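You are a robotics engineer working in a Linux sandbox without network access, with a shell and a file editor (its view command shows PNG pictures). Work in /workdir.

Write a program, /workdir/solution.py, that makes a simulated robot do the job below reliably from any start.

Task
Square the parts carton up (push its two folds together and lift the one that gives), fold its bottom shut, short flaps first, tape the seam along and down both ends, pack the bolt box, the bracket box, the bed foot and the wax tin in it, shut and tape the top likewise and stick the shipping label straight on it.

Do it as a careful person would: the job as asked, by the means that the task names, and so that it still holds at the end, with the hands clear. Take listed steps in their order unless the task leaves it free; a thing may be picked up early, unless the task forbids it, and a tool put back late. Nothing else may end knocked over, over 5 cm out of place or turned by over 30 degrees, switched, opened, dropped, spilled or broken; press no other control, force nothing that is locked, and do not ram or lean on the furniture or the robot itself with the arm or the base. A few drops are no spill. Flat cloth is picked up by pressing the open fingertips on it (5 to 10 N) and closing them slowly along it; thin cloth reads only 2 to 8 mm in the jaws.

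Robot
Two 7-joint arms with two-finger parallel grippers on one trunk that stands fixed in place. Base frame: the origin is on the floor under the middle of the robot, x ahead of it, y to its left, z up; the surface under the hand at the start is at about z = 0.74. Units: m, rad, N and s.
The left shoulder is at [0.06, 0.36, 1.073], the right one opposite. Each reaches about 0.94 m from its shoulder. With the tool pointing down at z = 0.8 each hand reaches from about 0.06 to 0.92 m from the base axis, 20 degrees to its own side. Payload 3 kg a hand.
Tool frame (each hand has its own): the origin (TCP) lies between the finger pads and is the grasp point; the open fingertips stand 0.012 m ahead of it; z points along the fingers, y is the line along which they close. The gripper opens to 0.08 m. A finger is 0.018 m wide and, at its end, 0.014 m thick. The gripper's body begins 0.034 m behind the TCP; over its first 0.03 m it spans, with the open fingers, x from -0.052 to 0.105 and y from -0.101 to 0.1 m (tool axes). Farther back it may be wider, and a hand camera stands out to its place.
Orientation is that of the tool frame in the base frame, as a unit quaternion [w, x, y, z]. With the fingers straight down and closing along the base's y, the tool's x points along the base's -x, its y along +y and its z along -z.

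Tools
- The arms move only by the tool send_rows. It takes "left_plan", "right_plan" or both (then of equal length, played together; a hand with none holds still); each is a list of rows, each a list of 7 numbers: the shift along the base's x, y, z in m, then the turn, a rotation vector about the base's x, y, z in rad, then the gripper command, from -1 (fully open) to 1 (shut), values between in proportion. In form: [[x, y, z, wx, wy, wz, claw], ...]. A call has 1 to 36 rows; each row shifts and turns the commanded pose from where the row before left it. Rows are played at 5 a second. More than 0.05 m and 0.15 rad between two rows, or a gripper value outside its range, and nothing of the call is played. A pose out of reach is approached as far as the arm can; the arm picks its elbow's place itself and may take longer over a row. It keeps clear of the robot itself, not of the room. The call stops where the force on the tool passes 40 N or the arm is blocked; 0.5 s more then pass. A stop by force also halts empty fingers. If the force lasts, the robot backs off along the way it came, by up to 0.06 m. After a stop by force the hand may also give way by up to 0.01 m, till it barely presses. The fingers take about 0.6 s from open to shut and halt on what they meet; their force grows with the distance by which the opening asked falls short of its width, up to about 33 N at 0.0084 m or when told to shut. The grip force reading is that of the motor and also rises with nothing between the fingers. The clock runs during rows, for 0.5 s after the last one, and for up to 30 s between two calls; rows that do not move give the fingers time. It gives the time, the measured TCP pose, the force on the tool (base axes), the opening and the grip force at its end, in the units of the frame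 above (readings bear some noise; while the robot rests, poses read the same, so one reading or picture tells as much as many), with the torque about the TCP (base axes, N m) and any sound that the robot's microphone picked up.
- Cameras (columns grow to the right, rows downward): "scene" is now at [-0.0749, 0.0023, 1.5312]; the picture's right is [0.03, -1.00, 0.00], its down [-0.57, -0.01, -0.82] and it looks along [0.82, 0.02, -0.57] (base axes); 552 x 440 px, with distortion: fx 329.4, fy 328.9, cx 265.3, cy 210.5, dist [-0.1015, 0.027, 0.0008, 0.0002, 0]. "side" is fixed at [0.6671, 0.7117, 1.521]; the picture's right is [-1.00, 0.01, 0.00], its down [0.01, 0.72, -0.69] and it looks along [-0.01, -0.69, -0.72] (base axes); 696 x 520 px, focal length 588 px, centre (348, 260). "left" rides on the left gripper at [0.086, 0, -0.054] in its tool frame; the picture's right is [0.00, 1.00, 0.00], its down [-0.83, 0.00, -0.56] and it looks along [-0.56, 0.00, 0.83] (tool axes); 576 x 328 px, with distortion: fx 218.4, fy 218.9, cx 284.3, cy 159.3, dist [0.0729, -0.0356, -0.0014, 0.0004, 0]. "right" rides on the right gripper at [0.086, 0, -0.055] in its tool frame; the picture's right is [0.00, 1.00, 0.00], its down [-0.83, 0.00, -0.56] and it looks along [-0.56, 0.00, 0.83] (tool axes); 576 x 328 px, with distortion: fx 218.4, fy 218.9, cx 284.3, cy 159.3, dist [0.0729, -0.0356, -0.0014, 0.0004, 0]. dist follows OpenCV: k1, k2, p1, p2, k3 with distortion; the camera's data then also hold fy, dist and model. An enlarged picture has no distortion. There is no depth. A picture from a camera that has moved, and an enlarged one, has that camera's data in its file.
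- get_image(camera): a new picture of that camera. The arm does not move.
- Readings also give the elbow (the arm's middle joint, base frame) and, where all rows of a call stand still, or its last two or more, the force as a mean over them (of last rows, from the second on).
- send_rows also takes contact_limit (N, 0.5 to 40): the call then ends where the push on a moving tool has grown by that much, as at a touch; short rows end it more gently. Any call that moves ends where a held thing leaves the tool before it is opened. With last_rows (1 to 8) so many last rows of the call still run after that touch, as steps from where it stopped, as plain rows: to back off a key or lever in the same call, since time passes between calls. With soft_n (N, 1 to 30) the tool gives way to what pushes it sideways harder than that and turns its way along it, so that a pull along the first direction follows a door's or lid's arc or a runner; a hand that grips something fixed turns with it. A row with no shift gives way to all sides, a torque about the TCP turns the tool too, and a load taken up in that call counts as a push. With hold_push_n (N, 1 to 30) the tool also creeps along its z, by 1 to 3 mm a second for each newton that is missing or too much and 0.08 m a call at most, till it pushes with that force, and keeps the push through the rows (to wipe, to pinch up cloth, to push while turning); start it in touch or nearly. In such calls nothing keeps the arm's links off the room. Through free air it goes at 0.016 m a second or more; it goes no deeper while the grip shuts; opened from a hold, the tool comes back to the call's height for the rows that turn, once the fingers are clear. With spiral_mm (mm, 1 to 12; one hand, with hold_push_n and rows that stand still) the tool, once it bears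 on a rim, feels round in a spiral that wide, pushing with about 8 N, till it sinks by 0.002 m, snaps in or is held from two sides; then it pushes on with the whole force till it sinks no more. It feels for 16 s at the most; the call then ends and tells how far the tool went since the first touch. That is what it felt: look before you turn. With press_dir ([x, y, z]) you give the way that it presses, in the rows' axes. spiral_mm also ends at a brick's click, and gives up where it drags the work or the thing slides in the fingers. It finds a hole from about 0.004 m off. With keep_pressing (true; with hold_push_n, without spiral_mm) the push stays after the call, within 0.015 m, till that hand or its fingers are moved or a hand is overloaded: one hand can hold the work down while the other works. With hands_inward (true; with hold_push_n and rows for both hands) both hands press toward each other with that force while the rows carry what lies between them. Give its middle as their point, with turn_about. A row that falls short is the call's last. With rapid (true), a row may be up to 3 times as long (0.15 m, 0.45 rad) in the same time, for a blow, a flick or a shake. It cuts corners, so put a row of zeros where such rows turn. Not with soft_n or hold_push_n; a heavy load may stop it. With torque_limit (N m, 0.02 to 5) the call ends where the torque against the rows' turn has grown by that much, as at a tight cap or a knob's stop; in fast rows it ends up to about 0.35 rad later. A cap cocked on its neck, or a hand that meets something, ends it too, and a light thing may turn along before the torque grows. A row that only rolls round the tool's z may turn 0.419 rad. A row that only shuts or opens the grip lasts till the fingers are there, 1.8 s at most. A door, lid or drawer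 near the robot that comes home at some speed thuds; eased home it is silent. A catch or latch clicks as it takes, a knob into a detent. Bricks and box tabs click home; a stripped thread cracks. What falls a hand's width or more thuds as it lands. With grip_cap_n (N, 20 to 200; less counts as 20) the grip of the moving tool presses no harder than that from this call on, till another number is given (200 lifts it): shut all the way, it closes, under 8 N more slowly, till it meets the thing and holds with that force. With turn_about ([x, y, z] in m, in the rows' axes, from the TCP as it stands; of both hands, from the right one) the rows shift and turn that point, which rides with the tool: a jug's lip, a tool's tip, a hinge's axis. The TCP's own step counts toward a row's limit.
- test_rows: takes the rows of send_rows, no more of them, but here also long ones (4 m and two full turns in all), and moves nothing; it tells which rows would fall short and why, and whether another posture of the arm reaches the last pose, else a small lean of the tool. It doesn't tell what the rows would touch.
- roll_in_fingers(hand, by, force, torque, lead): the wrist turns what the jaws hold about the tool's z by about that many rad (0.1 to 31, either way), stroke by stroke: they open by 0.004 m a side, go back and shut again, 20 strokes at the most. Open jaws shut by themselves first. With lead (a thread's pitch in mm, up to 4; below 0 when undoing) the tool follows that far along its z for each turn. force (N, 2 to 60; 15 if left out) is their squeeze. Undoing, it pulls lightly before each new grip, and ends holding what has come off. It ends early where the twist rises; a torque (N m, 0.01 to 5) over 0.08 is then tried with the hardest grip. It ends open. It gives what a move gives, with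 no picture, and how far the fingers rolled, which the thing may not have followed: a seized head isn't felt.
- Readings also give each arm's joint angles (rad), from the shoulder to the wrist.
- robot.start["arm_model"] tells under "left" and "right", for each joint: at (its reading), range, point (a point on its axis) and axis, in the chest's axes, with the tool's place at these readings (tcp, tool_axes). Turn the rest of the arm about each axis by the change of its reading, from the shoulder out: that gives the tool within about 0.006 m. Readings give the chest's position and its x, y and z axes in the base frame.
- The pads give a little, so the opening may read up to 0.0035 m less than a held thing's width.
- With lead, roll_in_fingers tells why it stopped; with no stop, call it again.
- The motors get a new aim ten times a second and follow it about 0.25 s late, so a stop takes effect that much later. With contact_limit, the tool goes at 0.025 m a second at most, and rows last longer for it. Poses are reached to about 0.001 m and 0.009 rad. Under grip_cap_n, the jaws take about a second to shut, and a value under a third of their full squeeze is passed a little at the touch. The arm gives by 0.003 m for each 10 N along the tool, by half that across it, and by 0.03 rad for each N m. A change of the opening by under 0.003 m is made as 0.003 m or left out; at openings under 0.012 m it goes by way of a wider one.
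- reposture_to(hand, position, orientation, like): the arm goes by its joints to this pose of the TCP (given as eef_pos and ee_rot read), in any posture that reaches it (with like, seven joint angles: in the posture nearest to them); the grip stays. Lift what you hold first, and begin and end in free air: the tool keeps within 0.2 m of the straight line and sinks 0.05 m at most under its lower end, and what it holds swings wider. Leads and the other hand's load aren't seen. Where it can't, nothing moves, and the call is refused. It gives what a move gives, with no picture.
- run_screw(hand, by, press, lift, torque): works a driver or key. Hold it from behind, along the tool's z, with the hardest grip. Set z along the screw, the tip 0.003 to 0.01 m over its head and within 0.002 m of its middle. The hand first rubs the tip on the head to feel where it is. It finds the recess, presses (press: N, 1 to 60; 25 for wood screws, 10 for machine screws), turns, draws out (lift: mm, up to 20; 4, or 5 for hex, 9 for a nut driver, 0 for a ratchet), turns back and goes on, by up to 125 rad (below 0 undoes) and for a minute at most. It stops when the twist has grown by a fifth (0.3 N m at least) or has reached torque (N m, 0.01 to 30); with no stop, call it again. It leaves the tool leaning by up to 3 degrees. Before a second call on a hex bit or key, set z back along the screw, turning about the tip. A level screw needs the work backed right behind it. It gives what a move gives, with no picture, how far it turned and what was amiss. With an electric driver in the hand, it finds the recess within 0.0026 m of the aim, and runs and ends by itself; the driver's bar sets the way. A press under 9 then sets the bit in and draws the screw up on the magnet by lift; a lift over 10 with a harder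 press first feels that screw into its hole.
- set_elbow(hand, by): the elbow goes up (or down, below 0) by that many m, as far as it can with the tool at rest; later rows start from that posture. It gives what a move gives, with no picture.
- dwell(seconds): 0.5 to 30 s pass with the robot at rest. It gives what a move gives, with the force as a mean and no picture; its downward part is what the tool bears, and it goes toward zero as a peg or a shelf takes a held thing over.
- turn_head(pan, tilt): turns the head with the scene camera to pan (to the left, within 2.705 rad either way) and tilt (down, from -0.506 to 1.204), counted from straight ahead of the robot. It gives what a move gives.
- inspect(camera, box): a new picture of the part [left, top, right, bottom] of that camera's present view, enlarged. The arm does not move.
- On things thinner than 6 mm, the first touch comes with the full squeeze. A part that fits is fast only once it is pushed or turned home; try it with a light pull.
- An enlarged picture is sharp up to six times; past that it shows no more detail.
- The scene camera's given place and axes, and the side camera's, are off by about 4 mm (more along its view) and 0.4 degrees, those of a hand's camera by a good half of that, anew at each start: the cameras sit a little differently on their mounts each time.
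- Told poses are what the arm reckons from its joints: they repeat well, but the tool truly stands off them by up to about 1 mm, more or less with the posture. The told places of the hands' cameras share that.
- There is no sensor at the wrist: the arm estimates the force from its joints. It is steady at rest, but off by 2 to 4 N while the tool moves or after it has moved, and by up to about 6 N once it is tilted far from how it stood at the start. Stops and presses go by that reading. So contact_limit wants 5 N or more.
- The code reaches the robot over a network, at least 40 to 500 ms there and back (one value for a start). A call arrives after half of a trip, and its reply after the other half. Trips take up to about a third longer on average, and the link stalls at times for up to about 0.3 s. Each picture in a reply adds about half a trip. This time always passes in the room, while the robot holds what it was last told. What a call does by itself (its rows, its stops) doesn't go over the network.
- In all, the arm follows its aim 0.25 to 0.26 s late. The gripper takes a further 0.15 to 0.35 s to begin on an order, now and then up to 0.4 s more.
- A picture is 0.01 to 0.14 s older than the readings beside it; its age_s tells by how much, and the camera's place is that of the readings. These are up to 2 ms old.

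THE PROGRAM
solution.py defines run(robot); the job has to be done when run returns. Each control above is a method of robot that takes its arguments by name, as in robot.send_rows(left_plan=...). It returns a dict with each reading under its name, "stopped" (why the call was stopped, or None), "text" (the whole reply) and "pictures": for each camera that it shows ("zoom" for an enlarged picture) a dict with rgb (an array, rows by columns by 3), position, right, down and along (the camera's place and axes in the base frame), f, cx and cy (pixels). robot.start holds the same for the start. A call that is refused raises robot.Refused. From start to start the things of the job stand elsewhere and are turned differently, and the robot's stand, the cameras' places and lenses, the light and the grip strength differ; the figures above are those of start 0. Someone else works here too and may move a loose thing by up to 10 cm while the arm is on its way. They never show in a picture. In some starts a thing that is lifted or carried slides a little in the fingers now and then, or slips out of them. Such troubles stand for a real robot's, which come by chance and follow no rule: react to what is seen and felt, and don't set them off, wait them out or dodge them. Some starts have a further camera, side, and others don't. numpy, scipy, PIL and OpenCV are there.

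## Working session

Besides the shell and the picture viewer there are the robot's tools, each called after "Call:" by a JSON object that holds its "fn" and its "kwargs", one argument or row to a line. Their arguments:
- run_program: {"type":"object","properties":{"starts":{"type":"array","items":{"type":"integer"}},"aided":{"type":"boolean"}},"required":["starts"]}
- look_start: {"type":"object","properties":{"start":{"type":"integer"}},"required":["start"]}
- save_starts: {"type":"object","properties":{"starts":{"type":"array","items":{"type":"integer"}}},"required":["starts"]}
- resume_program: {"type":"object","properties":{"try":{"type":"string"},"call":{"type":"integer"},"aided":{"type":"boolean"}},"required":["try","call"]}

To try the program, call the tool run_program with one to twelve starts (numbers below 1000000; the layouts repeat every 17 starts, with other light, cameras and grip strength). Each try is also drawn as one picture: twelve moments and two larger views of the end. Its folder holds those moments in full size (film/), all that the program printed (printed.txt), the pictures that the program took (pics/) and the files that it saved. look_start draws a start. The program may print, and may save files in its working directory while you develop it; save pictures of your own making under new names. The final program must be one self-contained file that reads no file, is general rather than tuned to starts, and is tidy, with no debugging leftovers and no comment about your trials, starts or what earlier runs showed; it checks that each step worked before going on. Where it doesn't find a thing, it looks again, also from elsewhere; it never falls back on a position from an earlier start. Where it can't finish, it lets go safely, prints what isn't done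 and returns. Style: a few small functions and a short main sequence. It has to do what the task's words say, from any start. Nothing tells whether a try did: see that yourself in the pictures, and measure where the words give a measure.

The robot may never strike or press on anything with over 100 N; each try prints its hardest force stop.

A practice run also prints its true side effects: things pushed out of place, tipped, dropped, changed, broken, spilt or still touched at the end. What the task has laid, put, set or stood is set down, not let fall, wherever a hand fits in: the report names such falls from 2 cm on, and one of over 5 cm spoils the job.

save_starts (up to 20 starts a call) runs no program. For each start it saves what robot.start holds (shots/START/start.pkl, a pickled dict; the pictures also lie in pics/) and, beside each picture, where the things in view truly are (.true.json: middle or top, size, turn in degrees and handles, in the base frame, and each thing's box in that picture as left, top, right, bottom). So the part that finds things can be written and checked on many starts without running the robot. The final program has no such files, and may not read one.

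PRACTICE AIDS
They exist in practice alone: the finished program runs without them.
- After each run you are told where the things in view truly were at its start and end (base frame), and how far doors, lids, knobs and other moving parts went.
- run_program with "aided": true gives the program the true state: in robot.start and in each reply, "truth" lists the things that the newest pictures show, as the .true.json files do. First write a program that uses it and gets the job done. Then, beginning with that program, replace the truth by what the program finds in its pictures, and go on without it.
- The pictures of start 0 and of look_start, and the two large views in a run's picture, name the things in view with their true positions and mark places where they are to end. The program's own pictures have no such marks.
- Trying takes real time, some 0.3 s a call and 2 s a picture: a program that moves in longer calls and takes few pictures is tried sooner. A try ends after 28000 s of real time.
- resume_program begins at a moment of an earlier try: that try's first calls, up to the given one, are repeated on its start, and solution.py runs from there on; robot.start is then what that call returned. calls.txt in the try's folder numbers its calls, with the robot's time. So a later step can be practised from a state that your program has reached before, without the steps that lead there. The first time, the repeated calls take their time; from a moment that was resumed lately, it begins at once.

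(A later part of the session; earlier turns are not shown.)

View /workdir/start0/pics/000_side.png

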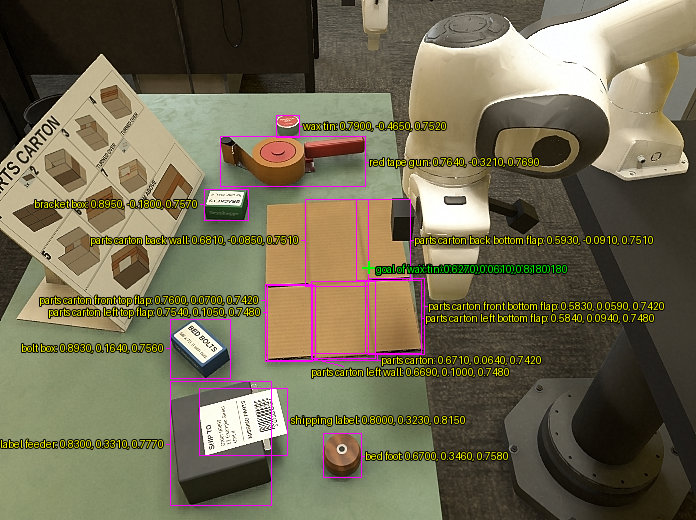

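```bash
cd /workdir/runs; for r in 018 019 020 021; do echo "## $r"; ls ${r}_start14 | tr '\n' ' '; echo; cat ${r}_start14/log.txt | sed 's/  */ /g' | cut -c1-190 | head -45; done; sed -n 120,140p ../dev/base.py
```

```text
## 018
a_scene.png a_side.png b10_side.png b20_side.png b35_side.png b60_side.png b65_side.png b88_side.png c_scene.png c_side.png calls.txt film film.png log.txt pics printed.txt solution.py 
[t=134.3] (0.03, -0.036) l:[0.6737 0.1558 0.8915] F=[ 2. -0.6 1.3] g=0.08 r:[ 0.6567 -0.0825 0.8914] F=[0.1 2.1 3.1] g=0.08 
 T :[0.578, 0.046, 0.866] y-94.0 t90 bB=-1 bW=93 fB=-1 lB=140 lT=-0 lW=87 rB=143 rT=-0 rW=87
[t=136.1] (0.02, -0.038) l:[0.6736 0.1649 0.8878] F=[ 1.7 -5.6 -2. ] g=0.08 r:[ 0.6548 -0.0917 0.8875] F=[-0.3 4.7 -0.3] g=0.08 
 T :[0.578, 0.046, 0.866] y-93.0 t90 bB=-1 bW=93 fB=-1 lB=153 lT=-0 lW=87 rB=156 rT=-0 rW=87
[t=137.9] (0.011, -0.038) l:[0.6746 0.174 0.8872] F=[-0.5 -6.4 -2.9] g=0.08 r:[ 0.6544 -0.1003 0.8881] F=[-0.1 3.9 -0.2] g=0.08 
 T :[0.578, 0.049, 0.87] y-94.0 t91 bB=-1 bW=93 fB=-1 lB=161 lT=-0 lW=87 rB=172 rT=-0 rW=87
[t=143.6] (0.035, 0.11) l:[0.6736 0.1513 1.0365] F=[ 1.6 -0.2 -3. ] g=0.08 r:[ 0.6566 -0.078 1.0362] F=[-0.4 0.3 -1.2] g=0.08 
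 T :[0.578, 0.047, 0.866] y-94.0 t90 bB=-1 bW=93 fB=-1 lB=103 lT=-0 lW=87 rB=104 rT=-0 rW=87
[0.6546 0.041 0.866 ] -94.0
[t=151.1] l:[0.7317 0.0344 0.9795] F=[ 0.4 0.9 -2.3] g=0.0034 
 T a :[0.661, -0.038, 0.866] y0.0 t90 bB=-0 bW=93 fB=-1 lB=94 lT=-0 lW=87 rB=96 rT=-0 rW=87
[t=165.2] l:[0.6626 0.1488 0.9864] F=[-1.4 -1.3 -0.2] g=0.0797 r:[ 0.6616 -0.069 0.9876] F=[-0.8 -0.3 1.3] g=0.08 
[t=167.0] (10, 0.065) l:[0.663 0.1178 0.9907] F=[ 0.7 5.9 -2.2] g=0.0797 r:[ 0.6623 -0.038 0.9913] F=[-0.9 -6. 0.6] g=0.08 
 T b10 :[0.659, -0.037, 0.867] y0.0 t90 bB=12 bW=93 fB=12 fT=1 lB=93 lT=-0 lW=87 rB=96 rW=87
[t=168.8] (20, 0.063) l:[0.6639 0.1074 0.9877] F=[ 1.3 5.9 -0.3] g=0.0797 r:[ 0.6625 -0.0274 0.9882] F=[-1.2 -6.4 3. ] g=0.08 
 T b20 :[0.66, -0.037, 0.866] y0.0 t90 bB=21 bW=93 fB=21 fT=1 lB=93 lT=-0 lW=87 rB=96 rW=87
[t=170.9] (35, 0.06) l:[0.6637 0.0925 0.9797] F=[0.5 2.3 3.7] g=0.0797 ERR 0.003 r:[ 0.6626 -0.0125 0.9807] F=[-0.3 -2.9 5.2] g=0.0798 ERR 0.004 
 T b35 :[0.66, -0.037, 0.866] y0.0 t90 bB=36 bW=93 fB=35 fT=1 lB=93 lT=-0 lW=87 rB=96 rW=87
[t=173.1] (65, 0.05) l:[0.6632 0.0765 0.9547] F=[-0.6 -1.3 4.5] g=0.0795 ERR 0.005 r:[0.6618 0.0034 0.9559] F=[0.3 0.5 7.4] g=0.0798 ERR 0.006 
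 T b65 :[0.66, -0.037, 0.866] y0.0 t90 bB=63 bW=93 fB=62 fT=1 lB=92 lT=-0 lW=87 rB=96 rW=87
[t=175.4] (88, 0.042) l:[0.6633 0.0752 0.9369] F=[ 1.6 -3.9 4.5] g=0.0797 ERR 0.007 r:[0.6614 0.0051 0.9374] F=[0.5 3.5 8.6] g=0.0798 ERR 0.007 
 T b88 :[0.66, -0.037, 0.866] y0.0 t90 bB=85 bW=93 fB=85 fT=1 lB=92 lT=-0 lW=87 rB=96 rW=87
[t=179.1] (60, 0.04, 0.06) l:[0.6624 0.089 1.0091] F=[ 0.8 -2.2 -2.7] g=0.0797 r:[ 0.662 -0.0097 1.0098] F=[ 0. -0.7 -0.4] g=0.08 
 T b60 :[0.66, -0.038, 0.866] y0.0 t90 bB=44 bW=93 fB=43 fT=1 lB=91 lT=-0 lW=87 rB=96 rW=87
 T c :[0.66, -0.038, 0.866] y0.0 t90 bB=44 bW=93 fB=43 fT=1 lB=91 lT=-0 lW=87 rB=96 rW=87
## 019
a_scene.png a_side.png b_scene.png b_side.png c_scene.png c_side.png calls.txt film film.png l.pkl l.png log.txt pics printed.txt solution.py 
[t=187.9] l:[0.6013 0.04 0.9457] F=[ 1.9 -2.3 4.2] g=0.0614 ERR 0.004 r:[ 0.7321 -0.2949 0.7683] F=[ 0. -1. -0.2] g=0.08 
[t=190.3] l:[0.6012 0.0397 0.9441] F=[ 0.2 -1.8 2.6] g=0.0374 r:[ 0.7317 -0.2949 0.7684] F=[-0.2 -0.6 -0.2] g=0.0221 
[t=192.4] l:[0.6011 0.0395 0.9308] F=[-0.4 -2.9 8.6] g=0.0354 ERR 0.005 r:[ 0.7318 -0.2951 0.8287] F=[ 0.5 0.9 -4.4] g=0.0221 
 T :[0.659, -0.036, 0.866] y0.0 t90 bB=90 bW=93 fB=90 fT=1 lB=91 lT=-0 lW=87 rB=95 red tape gun:[0.764, -0.272, 0.828] y10.0 t2
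[t=199.8] r:[0.8129 0.0398 1.131 ] F=[ 0.1 -1.9 -3.3] g=0.0221 
 FT [0.19, -1.43, -3.12] [-0.15, 0.04, 0.05] 0.0221 21.0 [0.293, 0.883, 0.035, 0.911, 1.285, 1.154, 1.309]
 {'name': 'red tape gun', 'centre': [0.835, 0.038, 1.097], 'size': [0.307, 0.125, 0.058], 'yaw': -8.0, 'tilt': 89, 'foot_top_z': [0.935, 1.258], 'handles': [[0.805, 0.04, 1.187]]}
 T a 
[t=204.3] r:[0.813 0.0389 1.0496] F=[-0.5 -1.5 -1.8] g=0.0221 
 FT [-0.44, -1.37, -2.43] [-0.23, 0.1, 0.02] 0.0221 20.7 [0.281, 0.944, 0.068, 0.981, 1.311, 1.107, 1.18]
[t=207.3] r:[0.7972 0.0398 1.0486] F=[ 0.2 -1.9 -3.2] g=0.0221 
 FT [0.3, -2.41, -2.51] [0.01, 0.21, 0.11] 0.0221 21.0 [0.278, 0.867, 0.08, 1.108, 1.332, 1.084, 1.127]
[t=209.8] r:[0.7931 0.0394 1.049 ] F=[ 3.1 -2.4 -2.3] g=0.0221 
 FT [3.09, -2.3, -2.14] [0.01, -0.27, -0.04] 0.0221 20.9 [0.276, 0.843, 0.086, 1.148, 1.342, 1.068, 1.094]
[t=212.2] r:[0.7886 0.039 1.0492] F=[ 4.1 -2.8 -2.3] g=0.0222 
 FT [3.86, -2.89, -2.23] [-0.09, -0.61, -0.04] 0.0222 20.7 [0.276, 0.822, 0.089, 1.183, 1.347, 1.059, 1.075]
 T b :[0.659, -0.036, 0.866] y0.0 t90 bB=90 bW=93 fB=90 fT=1 lB=91 lT=-0 lW=87 rB=95 red tape gun:[0.812, 0.037, 1.016] y-9.0 t88
[t=217.2] r:[0.7889 0.0392 1.0966] F=[ 3.1 -2.1 -2.6] g=0.0222 
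 FT [3.13, -2.15, -2.59] [-0.09, -0.5, -0.11] 0.0222 21.1 [0.278, 0.778, 0.084, 1.152, 1.314, 1.082, 1.162]
[t=221.0] r:[0.7986 0.0398 1.1055] F=[ 1.1 -2.1 8. ] g=0.0221 ERR 0.006 
 FT [0.79, -2.2, 8.13] [-0.26, 0.22, 0.07] 0.0221 20.8 [0.269, 0.887, 0.07, 0.955, 1.26, 1.208, 1.489]
[t=224.2] r:[0.7682 0.0398 1.1052] F=[ 1.1 -0.8 7.6] g=0.0221 ERR 0.006 
 FT [1.14, -1.08, 7.55] [-0.01, 0.2, -0.01] 0.0221 21.2 [0.293, 0.742, 0.044, 1.187, 1.323, 1.18, 1.398]
 T c :[0.659, -0.036, 0.866] y0.0 t90 bB=90 bW=93 fB=90 fT=1 lB=91 lT=-0 lW=87 rB=95 red tape gun:[0.782, 0.038, 1.067] y-168.0 t89
## 020
a.pkl a.png b.pkl b.png c_scene.png c_side.png calls.txt d.pkl d.png film film.png log.txt pics printed.txt solution.py 
[t=231.4] l:[0.7722 0.1902 0.9274] F=[ 0.5 -4.6 -2.1] g=0.08 ERR 0.005 
 FT [0.4, -1.52, 6.71] [-0.03, 0.34, -0.18] 0.0221 21.0 [0.293, 0.744, 0.044, 1.185, 1.321, 1.182, 1.401]
 T c :[0.659, -0.036, 0.866] y0.0 t90 bB=90 bT=1 bW=93 fB=90 lB=91 rB=95 rT=-0 rW=87 red tape gun:[0.782, 0.038, 1.067] y-168.0 t89
[t=238.3] r:[0.7089 0.0397 1.1053] F=[ 1.7 -1.3 6.8] g=0.0221 ERR 0.006 
 FT [1.41, -1.47, 6.93] [-0.05, 0.22, -0.06] 0.0221 20.8 [0.297, 0.532, 0.075, 1.513, 1.377, 1.119, 1.283]
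 T :[0.659, -0.036, 0.866] y0.0 t90 bB=90 bT=1 bW=93 fB=90 lB=91 rB=95 rT=-0 rW=87 red tape gun:[0.723, 0.038, 1.067] y-168.0 t89
## 021
a.pkl a.png b.pkl b.png bs.pkl bs.png c.pkl c.png calls.txt cs.pkl cs.png d.pkl d.png ds.pkl ds.png film film.png log.txt pics printed.txt solution.py 
[t=243.2] l:[0.7888 0.1822 0.9164] F=[ 0.1 -3.4 -1.8] g=0.08 ERR 0.055 RERR 0.229 left hand out of reach, approached as far as the arm can: row 1 (row 1: the arm is stretched; short by 0.004
[t=247.2] r:[0.6491 0.0394 1.1051] F=[ 0.7 -1.9 6.6] g=0.0221 ERR 0.006 
[t=248.9] l:[0.7824 0.1844 0.9244] F=[ 0. -4.6 0.1] g=0.0 ERR 0.118 RERR 1.676 left hand out of reach, approached as far as the arm can: row 2 (row 2: the arm is stretched; short by 0.003 m 
[t=252.4] l:[0.724 0.0972 0.9292] F=[14. 2.6 -0.7] g=0.0 ERR 0.008 RERR 0.036 
[t=254.8] r:[0.6016 0.0403 1.1012] F=[ 1.8 -1.2 4.8] g=0.0232 
 FT [1.69, -1.46, 4.97] [-0.03, 0.15, -0.07] 0.0232 20.9 [0.314, 0.243, 0.127, 1.936, 1.484, 1.04, 1.148]
[t=259.1] r:[0.5486 0.0401 1.1037] F=[ 0.8 -1.6 -2.2] g=0.0221 
 FT [0.71, -1.51, -2.08] [0.0, -0.02, -0.01] 0.0221 20.8 [0.33, 0.106, 0.154, 2.107, 1.543, 1.009, 1.101]
 T :[0.634, -0.059, 0.866] y-7.0 t90 bB=90 bT=-3 bW=93 fB=90 lB=91 rB=95 rT=-0 rW=87 red tape gun:[0.563, 0.037, 1.064] y-145.0 t87
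[t=270.2] r:[0.4064 0.0393 1.0141] F=[-0.5 -1.3 -1.2] g=0.0221 
 FT [-0.74, -1.13, -1.25] [-0.14, 0.35, 0.11] 0.0221 21.0 [0.428, -0.096, 0.293, 2.599, 2.344, 0.876, -0.433]
 T :[0.64, -0.062, 0.866] y-5.0 t90 bB=90 bT=-2 bW=93 fB=90 lB=91 rB=95 rT=-0 rW=87 red tape gun:[0.447, 0.036, 1.003] y-5.0 t87
[t=274.8] r:[0.4177 0.0401 0.9964] F=[ 0.3 -2.2 -1.8] g=0.0221 
 FT [0.34, -2.19, -1.96] [-0.15, 0.26, 0.07] 0.0221 21.5 [0.41, -0.019, 0.284, 2.58, 2.372, 0.932, -0.586]
 T :[0.666, -0.072, 0.866] y0.0 t90 bB=90 bT=0 bW=93 fB=90 lB=91 rB=95 rT=-0 rW=87 red tape gun:[0.458, 0.037, 0.988] y-4.0 t88
def GP(p,psi,al,be=0,L=0.178):
    """right tool pose for the roller's middle at p"""
    mw=A([cosd(psi),sind(psi),0]); t=np.cross(Z,mw)
    u=-(cosd(al)*Z+sind(al)*t); v=np.cross(-mw,u)
    return A(p,float)-L*u+0.0325*v,frame(mw*cosd(be)+u*sind(be),-u)
def FT(g,h='right'):
    r=g.r.dwell(seconds=0.5); g.last=r; log('     FT',r[h+'_mean force'],r[h+'_wrist_torque'],r[h+'_finger_gap'],r[h+'_grasp_force'],r[h+'_joint angles'])
def carton_pose(T):
    """centre and long-axis azimuth from the truth"""
    f=T['parts carton']; c=A(f['centre']); i=A(T['parts carton inside']['top']); 
    n=i-c; n[2]=0; n=unit(n); return c+0.0768*n,f['yaw']
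```

```bash
cd /workdir/runs; for r in 019 022 023 024 025; do echo "## $r"; sed -n '/^def run/,$p' ${r}_start14/solution.py | cut -c1-220; done; for r in 022 023 024; do echo "## $r"; cat ${r}_start14/log.txt | sed 's/  */ /g' | cut -c1-160 | head -30; done
```

```text
## 019
def run(robot):
    g=Rig(robot); B=19
    G=A([0.764,-0.271,0.769])+rz(10)@[-0.036,-0.018,0]; Rg=rz(10)@ry(-16)@DOWN
    g.go(left=[(g.cmd['left'][0]+[0,0.05,0.03],None),([0.60,0.1,1.03],DOWN)],right=[(g.cmd['right'][0]+[0,-0.1,0.03],None),(G+[-0.03,0,0.25],Rg)],quiet=True)
    g.go(right=(G-0.06*Rg[:,2],Rg),left=([0.60,0.04,1.0],DOWN),lg=-0.55,quiet=True)
    g.go(right=(G,Rg),left=tip([0.60,0.04,0.93],DOWN),speed=0.012)
    g.go(rg=1,lg=0.1,n=5)
    g.go(right=(G+[0,0,0.06],None),left=tip([0.60,0.04,0.914],DOWN),speed=0.012)
    truth(g,None,show=('carton','gun'))
    g.go(right=[(G+[-0.03,0,0.25],None),GP([0.76,-0.12,0.97],90,8,B),GP([0.805,0.04,0.95],90,8,B)]); FT(g)
    truth(g,'a',show=('gun',),full=True)
    g.go(right=GP([0.805,0.04,0.868],90,8,B),speed=0.02); FT(g)
    for x in (0.789,0.784,0.779):
        g.go(right=GP([x,0.04,0.868],90,8,B),speed=0.005); FT(g)
    truth(g,'b',show=('carton','gun','tape'))
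    g.go(right=GP([0.780,0.04,0.915],90,8,B),speed=0.006); FT(g)
    g.go(right=[GP([0.784,0.04,0.924],90,5,B),GP([0.777,0.04,0.927],90,0,B),GP([0.75,0.04,0.925],90,-5,B)],speed=0.006); FT(g)
    g.go(right=GP([0.72,0.04,0.925],90,-5,B),speed=0.006); FT(g)
    truth(g,'c',show=('carton','gun','tape')); g.pic('left','l')
## 022
def run(robot):
    g=Rig(robot); B=19
    g.cmd['right']=GP([0.66,0.04,0.925],90,-5,B)
    RL=rx(-45)@DOWN
    g.go(left=[([0.70,0.25,0.97],None),([0.58,0.2,1.0],RL),tip([0.575,0.102,0.95],RL)],lg=1)
    g.go(left=tip([0.575,0.102,0.922],RL),speed=0.01)
    def view(n,p=[0.535,0.04,0.905]): 
        FT(g); zoom(g,'left',p,0.2,n); truth(g,None,cams=('side',),show=('carton','gun','tape'))
    g.go(right=GP([0.553,0.04,0.925],90,-5,B),speed=0.008); view('a')
    g.go(right=[GP([0.54,0.04,0.930],90,-5,B),GP([0.52,0.04,0.930],90,0,B)],speed=0.006); view('b')
    g.go(right=[GP([0.495,0.04,0.930],90,10,B)],speed=0.006); view('c')
    g.go(right=[GP([0.495,0.04,0.930],90,50,B),GP([0.51,0.04,0.89],90,55,B)],speed=0.006); view('d')
    g.go(right=[GP([0.53,0.04,0.868],90,60,B),GP([0.543,0.04,0.868],90,60,B)],speed=0.006); view('e')
    g.go(right=[GP([0.545,0.04,0.905],90,60,B),GP([0.545,0.04,0.86],90,60,B)],speed=0.006); view('f')
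## 023
def run(robot):
    g=Rig(robot); B=19
    g.cmd['right']=GP([0.545,0.04,0.86],90,60,B)
    RL=rx(-45)@DOWN
    g.go(left=(g.cmd['left'][0]+[0,0,-0.009],None),speed=0.01)
    def view(n,p=[0.54,0.04,0.885]): 
        FT(g); P=zoom(g,'left',p,0.17,n); cv2.imwrite(n+'.png',cv2.rotate((255*(P['rgb'][:,:,::-1]/255.)**0.6).astype(np.uint8),cv2.ROTATE_90_CLOCKWISE))
    for n,a,x in (('a',45,0.545),('b',35,0.544),('c',25,0.541)):
        r=g.go(right=GP([x,0.04,0.86],90,a,B),turn=0.05); view(n)
        if n=='c': log(r['text'])
    g.go(right=GP([0.52,0.04,0.86],90,25,B),speed=0.006); view('d')
    g.go(right=GP([0.50,0.04,0.88],90,45,B),speed=0.006); view('e')
    truth(g,None,cams=('side',),show=('carton','gun','tape'))
## 024
def run(robot):
    g=Rig(robot); B=19
    g.cmd['right']=GP([0.50,0.04,0.88],90,45,B)
    g.go(right=[GP([0.50,0.04,0.96],90,45,B),GP([0.64,-0.005,0.96],90,60,B)],quiet=True)
    def mean(): 
        g.last=robot.dwell(seconds=0.5); return A(g.last['right_mean force'])
    for n,a,f in (('a',88,3.2),('b',65,3.5),('c',45,3.5),('d',20,3.5),('e',0,3.5),('f',0,6)):
        g.go(right=[GP([0.64,-0.005,0.95],90,a,B)],quiet=True)
        g.go(right=[GP([0.64,-0.005,0.94],90,a,B)],speed=0.004,quiet=True); f0=mean(); z=0.94
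        while z>0.90:
            z-=0.002; g.go(right=GP([0.64,-0.005,z],90,a,B),quiet=True); F=g.F('right')-f0
            if F[2]>f: break
        log(n,a,round(z,4),(mean()-f0).round(1),g.last['right_finger_gap'])
        g.go(right=GP([0.61,-0.005,z],90,a,B),speed=0.006,quiet=True); log('   ',(mean()-f0).round(1))
        g.go(right=GP([0.60,-0.005,0.96],90,a,B),quiet=True)
        P=zoom(g,'left',[0.62,0.0,0.925],0.15,n); cv2.imwrite(n+'.png',cv2.rotate(P['rgb'][:,:,::-1],cv2.ROTATE_90_CLOCKWISE))
## 025
def run(robot):
    g=Rig(robot); B=19; y=0.044
    g.cmd['right']=GP([0.50,0.04,0.88],90,45,B)
    g.go(right=[GP([0.50,0.04,0.96],90,45,B),GP([0.66,y,0.96],90,10,B),GP([0.80,y,0.96],90,8,B)],quiet=True)
    g.go(right=GP([0.80,y,0.868],90,8,B),speed=0.02); FT(g)
    g.go(right=GP([0.780,y,0.868],90,8,B),speed=0.005); FT(g)
    g.go(right=[GP([0.780,y,0.91],90,8,B),GP([0.780,y,0.868],90,8,B),GP([0.780,y,0.90],90,8,B)],speed=0.006); FT(g)
    g.go(right=[GP([0.81,y,0.90],90,8,B),GP([0.81,y,0.97],90,8,B)],speed=0.01); FT(g)
    zoom(g,'side',[0.78,y,0.92],0.2,'a'); zoom(g,'scene',[0.78,y,0.92],0.2,'b')
    g.go(right=[GP([0.75,y,0.95],90,0,B),GP([0.75,y,0.924],90,0,B)],speed=0.008); FT(g)
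    g.go(right=[GP([0.70,y,0.924],90,0,B),GP([0.68,y,0.97],90,0,B)],speed=0.006); FT(g)
    zoom(g,'side',[0.72,y,0.92],0.2,'c'); zoom(g,'scene',[0.72,y,0.92],0.2,'d')
## 022
[t=246.8] l:[0.5744 0.1094 0.958 ] F=[-0.7 -1.9 -2.2] g=0.0 
[t=248.2] l:[0.5739 0.1101 0.935 ] F=[-3.6 -0.9 12.9] g=0.0 ERR 0.005 
[t=251.9] r:[0.602 0.0403 1.105 ] F=[ 1.9 -1.5 6. ] g=0.0221 ERR 0.006 
 FT [1.88, -1.6, 5.93] [0.08, 0.34, 0.08] 0.0221 21.3 [0.314, 0.239, 0.127, 1.932, 1.482, 1.038, 1.15]
 T :[0.659, -0.036, 0.866] y0.0 t90 bB=90 bT=1 bW=93 fB=90 lB=91 lT=-0 lW=87 rB=95 red tape gun:[0.616, 0.039, 1.066] y-166.0 t89
[t=257.6] r:[0.5536 0.04 1.1088] F=[ 0.7 -2.4 -3.1] g=0.0221 
 FT [0.07, -2.47, -2.69] [-0.02, 0.1, -0.11] 0.0221 21.0 [0.333, 0.101, 0.155, 2.101, 1.555, 0.983, 1.021]
 T :[0.659, -0.036, 0.866] y0.0 t90 bB=90 bT=1 bW=93 fB=90 lB=91 lT=-0 lW=87 rB=95 red tape gun:[0.571, 0.038, 1.072] y-89.0 t89
[t=263.5] r:[0.4978 0.0395 1.1115] F=[ 0.6 -2. -3.2] g=0.0221 
 FT [0.65, -2.23, -3.06] [0.01, 0.25, 0.02] 0.0221 21.0 [0.367, -0.059, 0.194, 2.285, 1.684, 0.895, 0.796]
 T :[0.659, -0.036, 0.866] y0.0 t90 bB=90 bT=1 bW=93 fB=90 lB=91 lT=-0 lW=87 rB=95 red tape gun:[0.521, 0.038, 1.078] y-8.0 t89
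[t=273.3] r:[0.384 0.0403 1.019 ] F=[ 0. -1.8 -1.5] g=0.0221 
 FT [0.1, -1.76, -1.25] [-0.37, 0.35, 0.15] 0.0221 21.1 [0.414, -0.154, 0.353, 2.655, 2.426, 0.887, -0.536]
 T :[0.659, -0.036, 0.866] y0.0 t90 bB=90 bT=1 bW=93 fB=90 lB=91 lT=-0 lW=87 rB=95 red tape gun:[0.424, 0.038, 1.012] y-2.0 t89
[t=279.0] r:[0.4045 0.0396 0.986 ] F=[-2.9 -2.6 -1.5] g=0.0221 
 FT [-2.54, -2.52, -1.59] [-0.26, 0.64, 0.38] 0.0221 21.1 [0.377, -0.012, 0.332, 2.618, 2.435, 0.976, -0.716]
 T :[0.664, -0.034, 0.866] y1.0 t90 bB=90 bT=1 bW=93 fB=90 lB=91 lT=-0 lW=87 rB=95 red tape gun:[0.445, 0.038, 0.981] y-2.0 t89
[t=285.8] r:[0.4068 0.0401 0.9784] F=[-4.4 -0.4 -1.6] g=0.0226 
 FT [-3.4, -0.57, -2.12] [-0.28, 0.68, 0.18] 0.0226 21.3 [0.374, 0.017, 0.328, 2.609, 2.433, 0.988, -0.737]
 T :[0.665, -0.033, 0.866] y1.0 t90 bB=90 bT=1 bW=93 fB=90 lB=91 lT=-0 lW=87 rB=95 red tape gun:[0.448, 0.038, 0.973] y-2.0 t90
## 023
[t=289.9] l:[0.5756 0.11 0.9331] F=[-6.8 -1.1 29.6] g=0.0 ERR 0.007 
[t=291.9] r:[0.4417 0.0394 1.0096] F=[-2.4 -2. -3.8] g=0.0226 
 FT [-2.66, -1.94, -3.42] [-0.11, 0.61, -0.04] 0.0226 21.1 [0.351, -0.007, 0.309, 2.506, 2.232, 0.88, -0.307]
[t=296.0] r:[0.4667 0.0402 1.0274] F=[-7.3 -2.5 1.2] g=0.0229 ERR 0.003 
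 FT [-7.79, -2.26, 1.52] [-0.13, 0.76, -0.06] 0.0229 20.8 [0.333, 0.009, 0.291, 2.426, 2.07, 0.853, -0.003]
[t=300.2] r:[0.4916 0.0418 1.0417] F=[-10.1 -1.4 9.5] g=0.0238 ERR 0.008 
 FT [-9.86, -1.42, 8.99] [-0.02, 0.7, 0.01] 0.0238 21.1 [0.316, 0.044, 0.276, 2.342, 1.92, 0.857, 0.281]
t: 300.2
left_eef_pos: [0.576, 0.11, 0.9332]
left_ee_rot: [0.004, 0.002, 0.924, -0.383]
left_wrist_force: [-4.7, -1.4, 28.7]
left_wrist_torque: [0.06, -0.15, 0.06]
left_finger_gap: 0.0
left_grasp_force: 16.8
left_joint angles: [-0.117, 0.271, 0.44, 2.22, 1.08, 0.731, -0.567]
left_elbow: [0.219, 0.3429, 1.358]
right_eef_pos: [0.4916, 0.0418, 1.0417]
right_ee_rot: [-0.28, 0.47, 0.651, 0.526]
right_wrist_force: [-10.1, -1.4, 9.5]
right_wrist_torque: [-0.01, 0.69, 0.0]
right_finger_gap: 0.0238
right_grasp_force: 20.5
right_joint angles: [0.314, 0.044, 0.276, 2.342, 1.92, 0.857, 0.281]
right_elbow: [0.1409, -0.3101, 1.3849]
right joints allow a turn about the tool's z of: [1.745, -3.84]
chest position: [-0.001, 0.0, 1.0732]
chest axes: [[1.0, 0.0, 0.0011], [0.0, 1.0, 0.0001], [-0.0011, -0.0001, 1.0]]
head pan, tilt: [0.04, 0.681]
stops so far: 1, the hardest at 40 N
[t=304.5] r:[0.4741 0.0398 1.036 ] F=[-1.4 -2.3 -2.6] g=0.0224 
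## 024
a 88 0.926 [-1. 0. 3.6] 0.0221
 [ 0.1 -0.1 4.1]
b 65 0.926 [-0.7 0.1 4. ] 0.0221
 [ 0.3 -0.6 5.7]
c 45 0.928 [-0.2 0.2 4.8] 0.0221
 [ 0.4 -0.1 4.5]
d 20 0.928 [-0.9 0.3 6.7] 0.0221
 [1.5 0.4 6. ]
e 0 0.928 [0.7 0.4 7.1] 0.0221
 [0.1 0.6 7.1]
f 0 0.928 [ 1.4 -0.8 7. ] 0.0221
 [ 1.3 -0.6 6.8]
```

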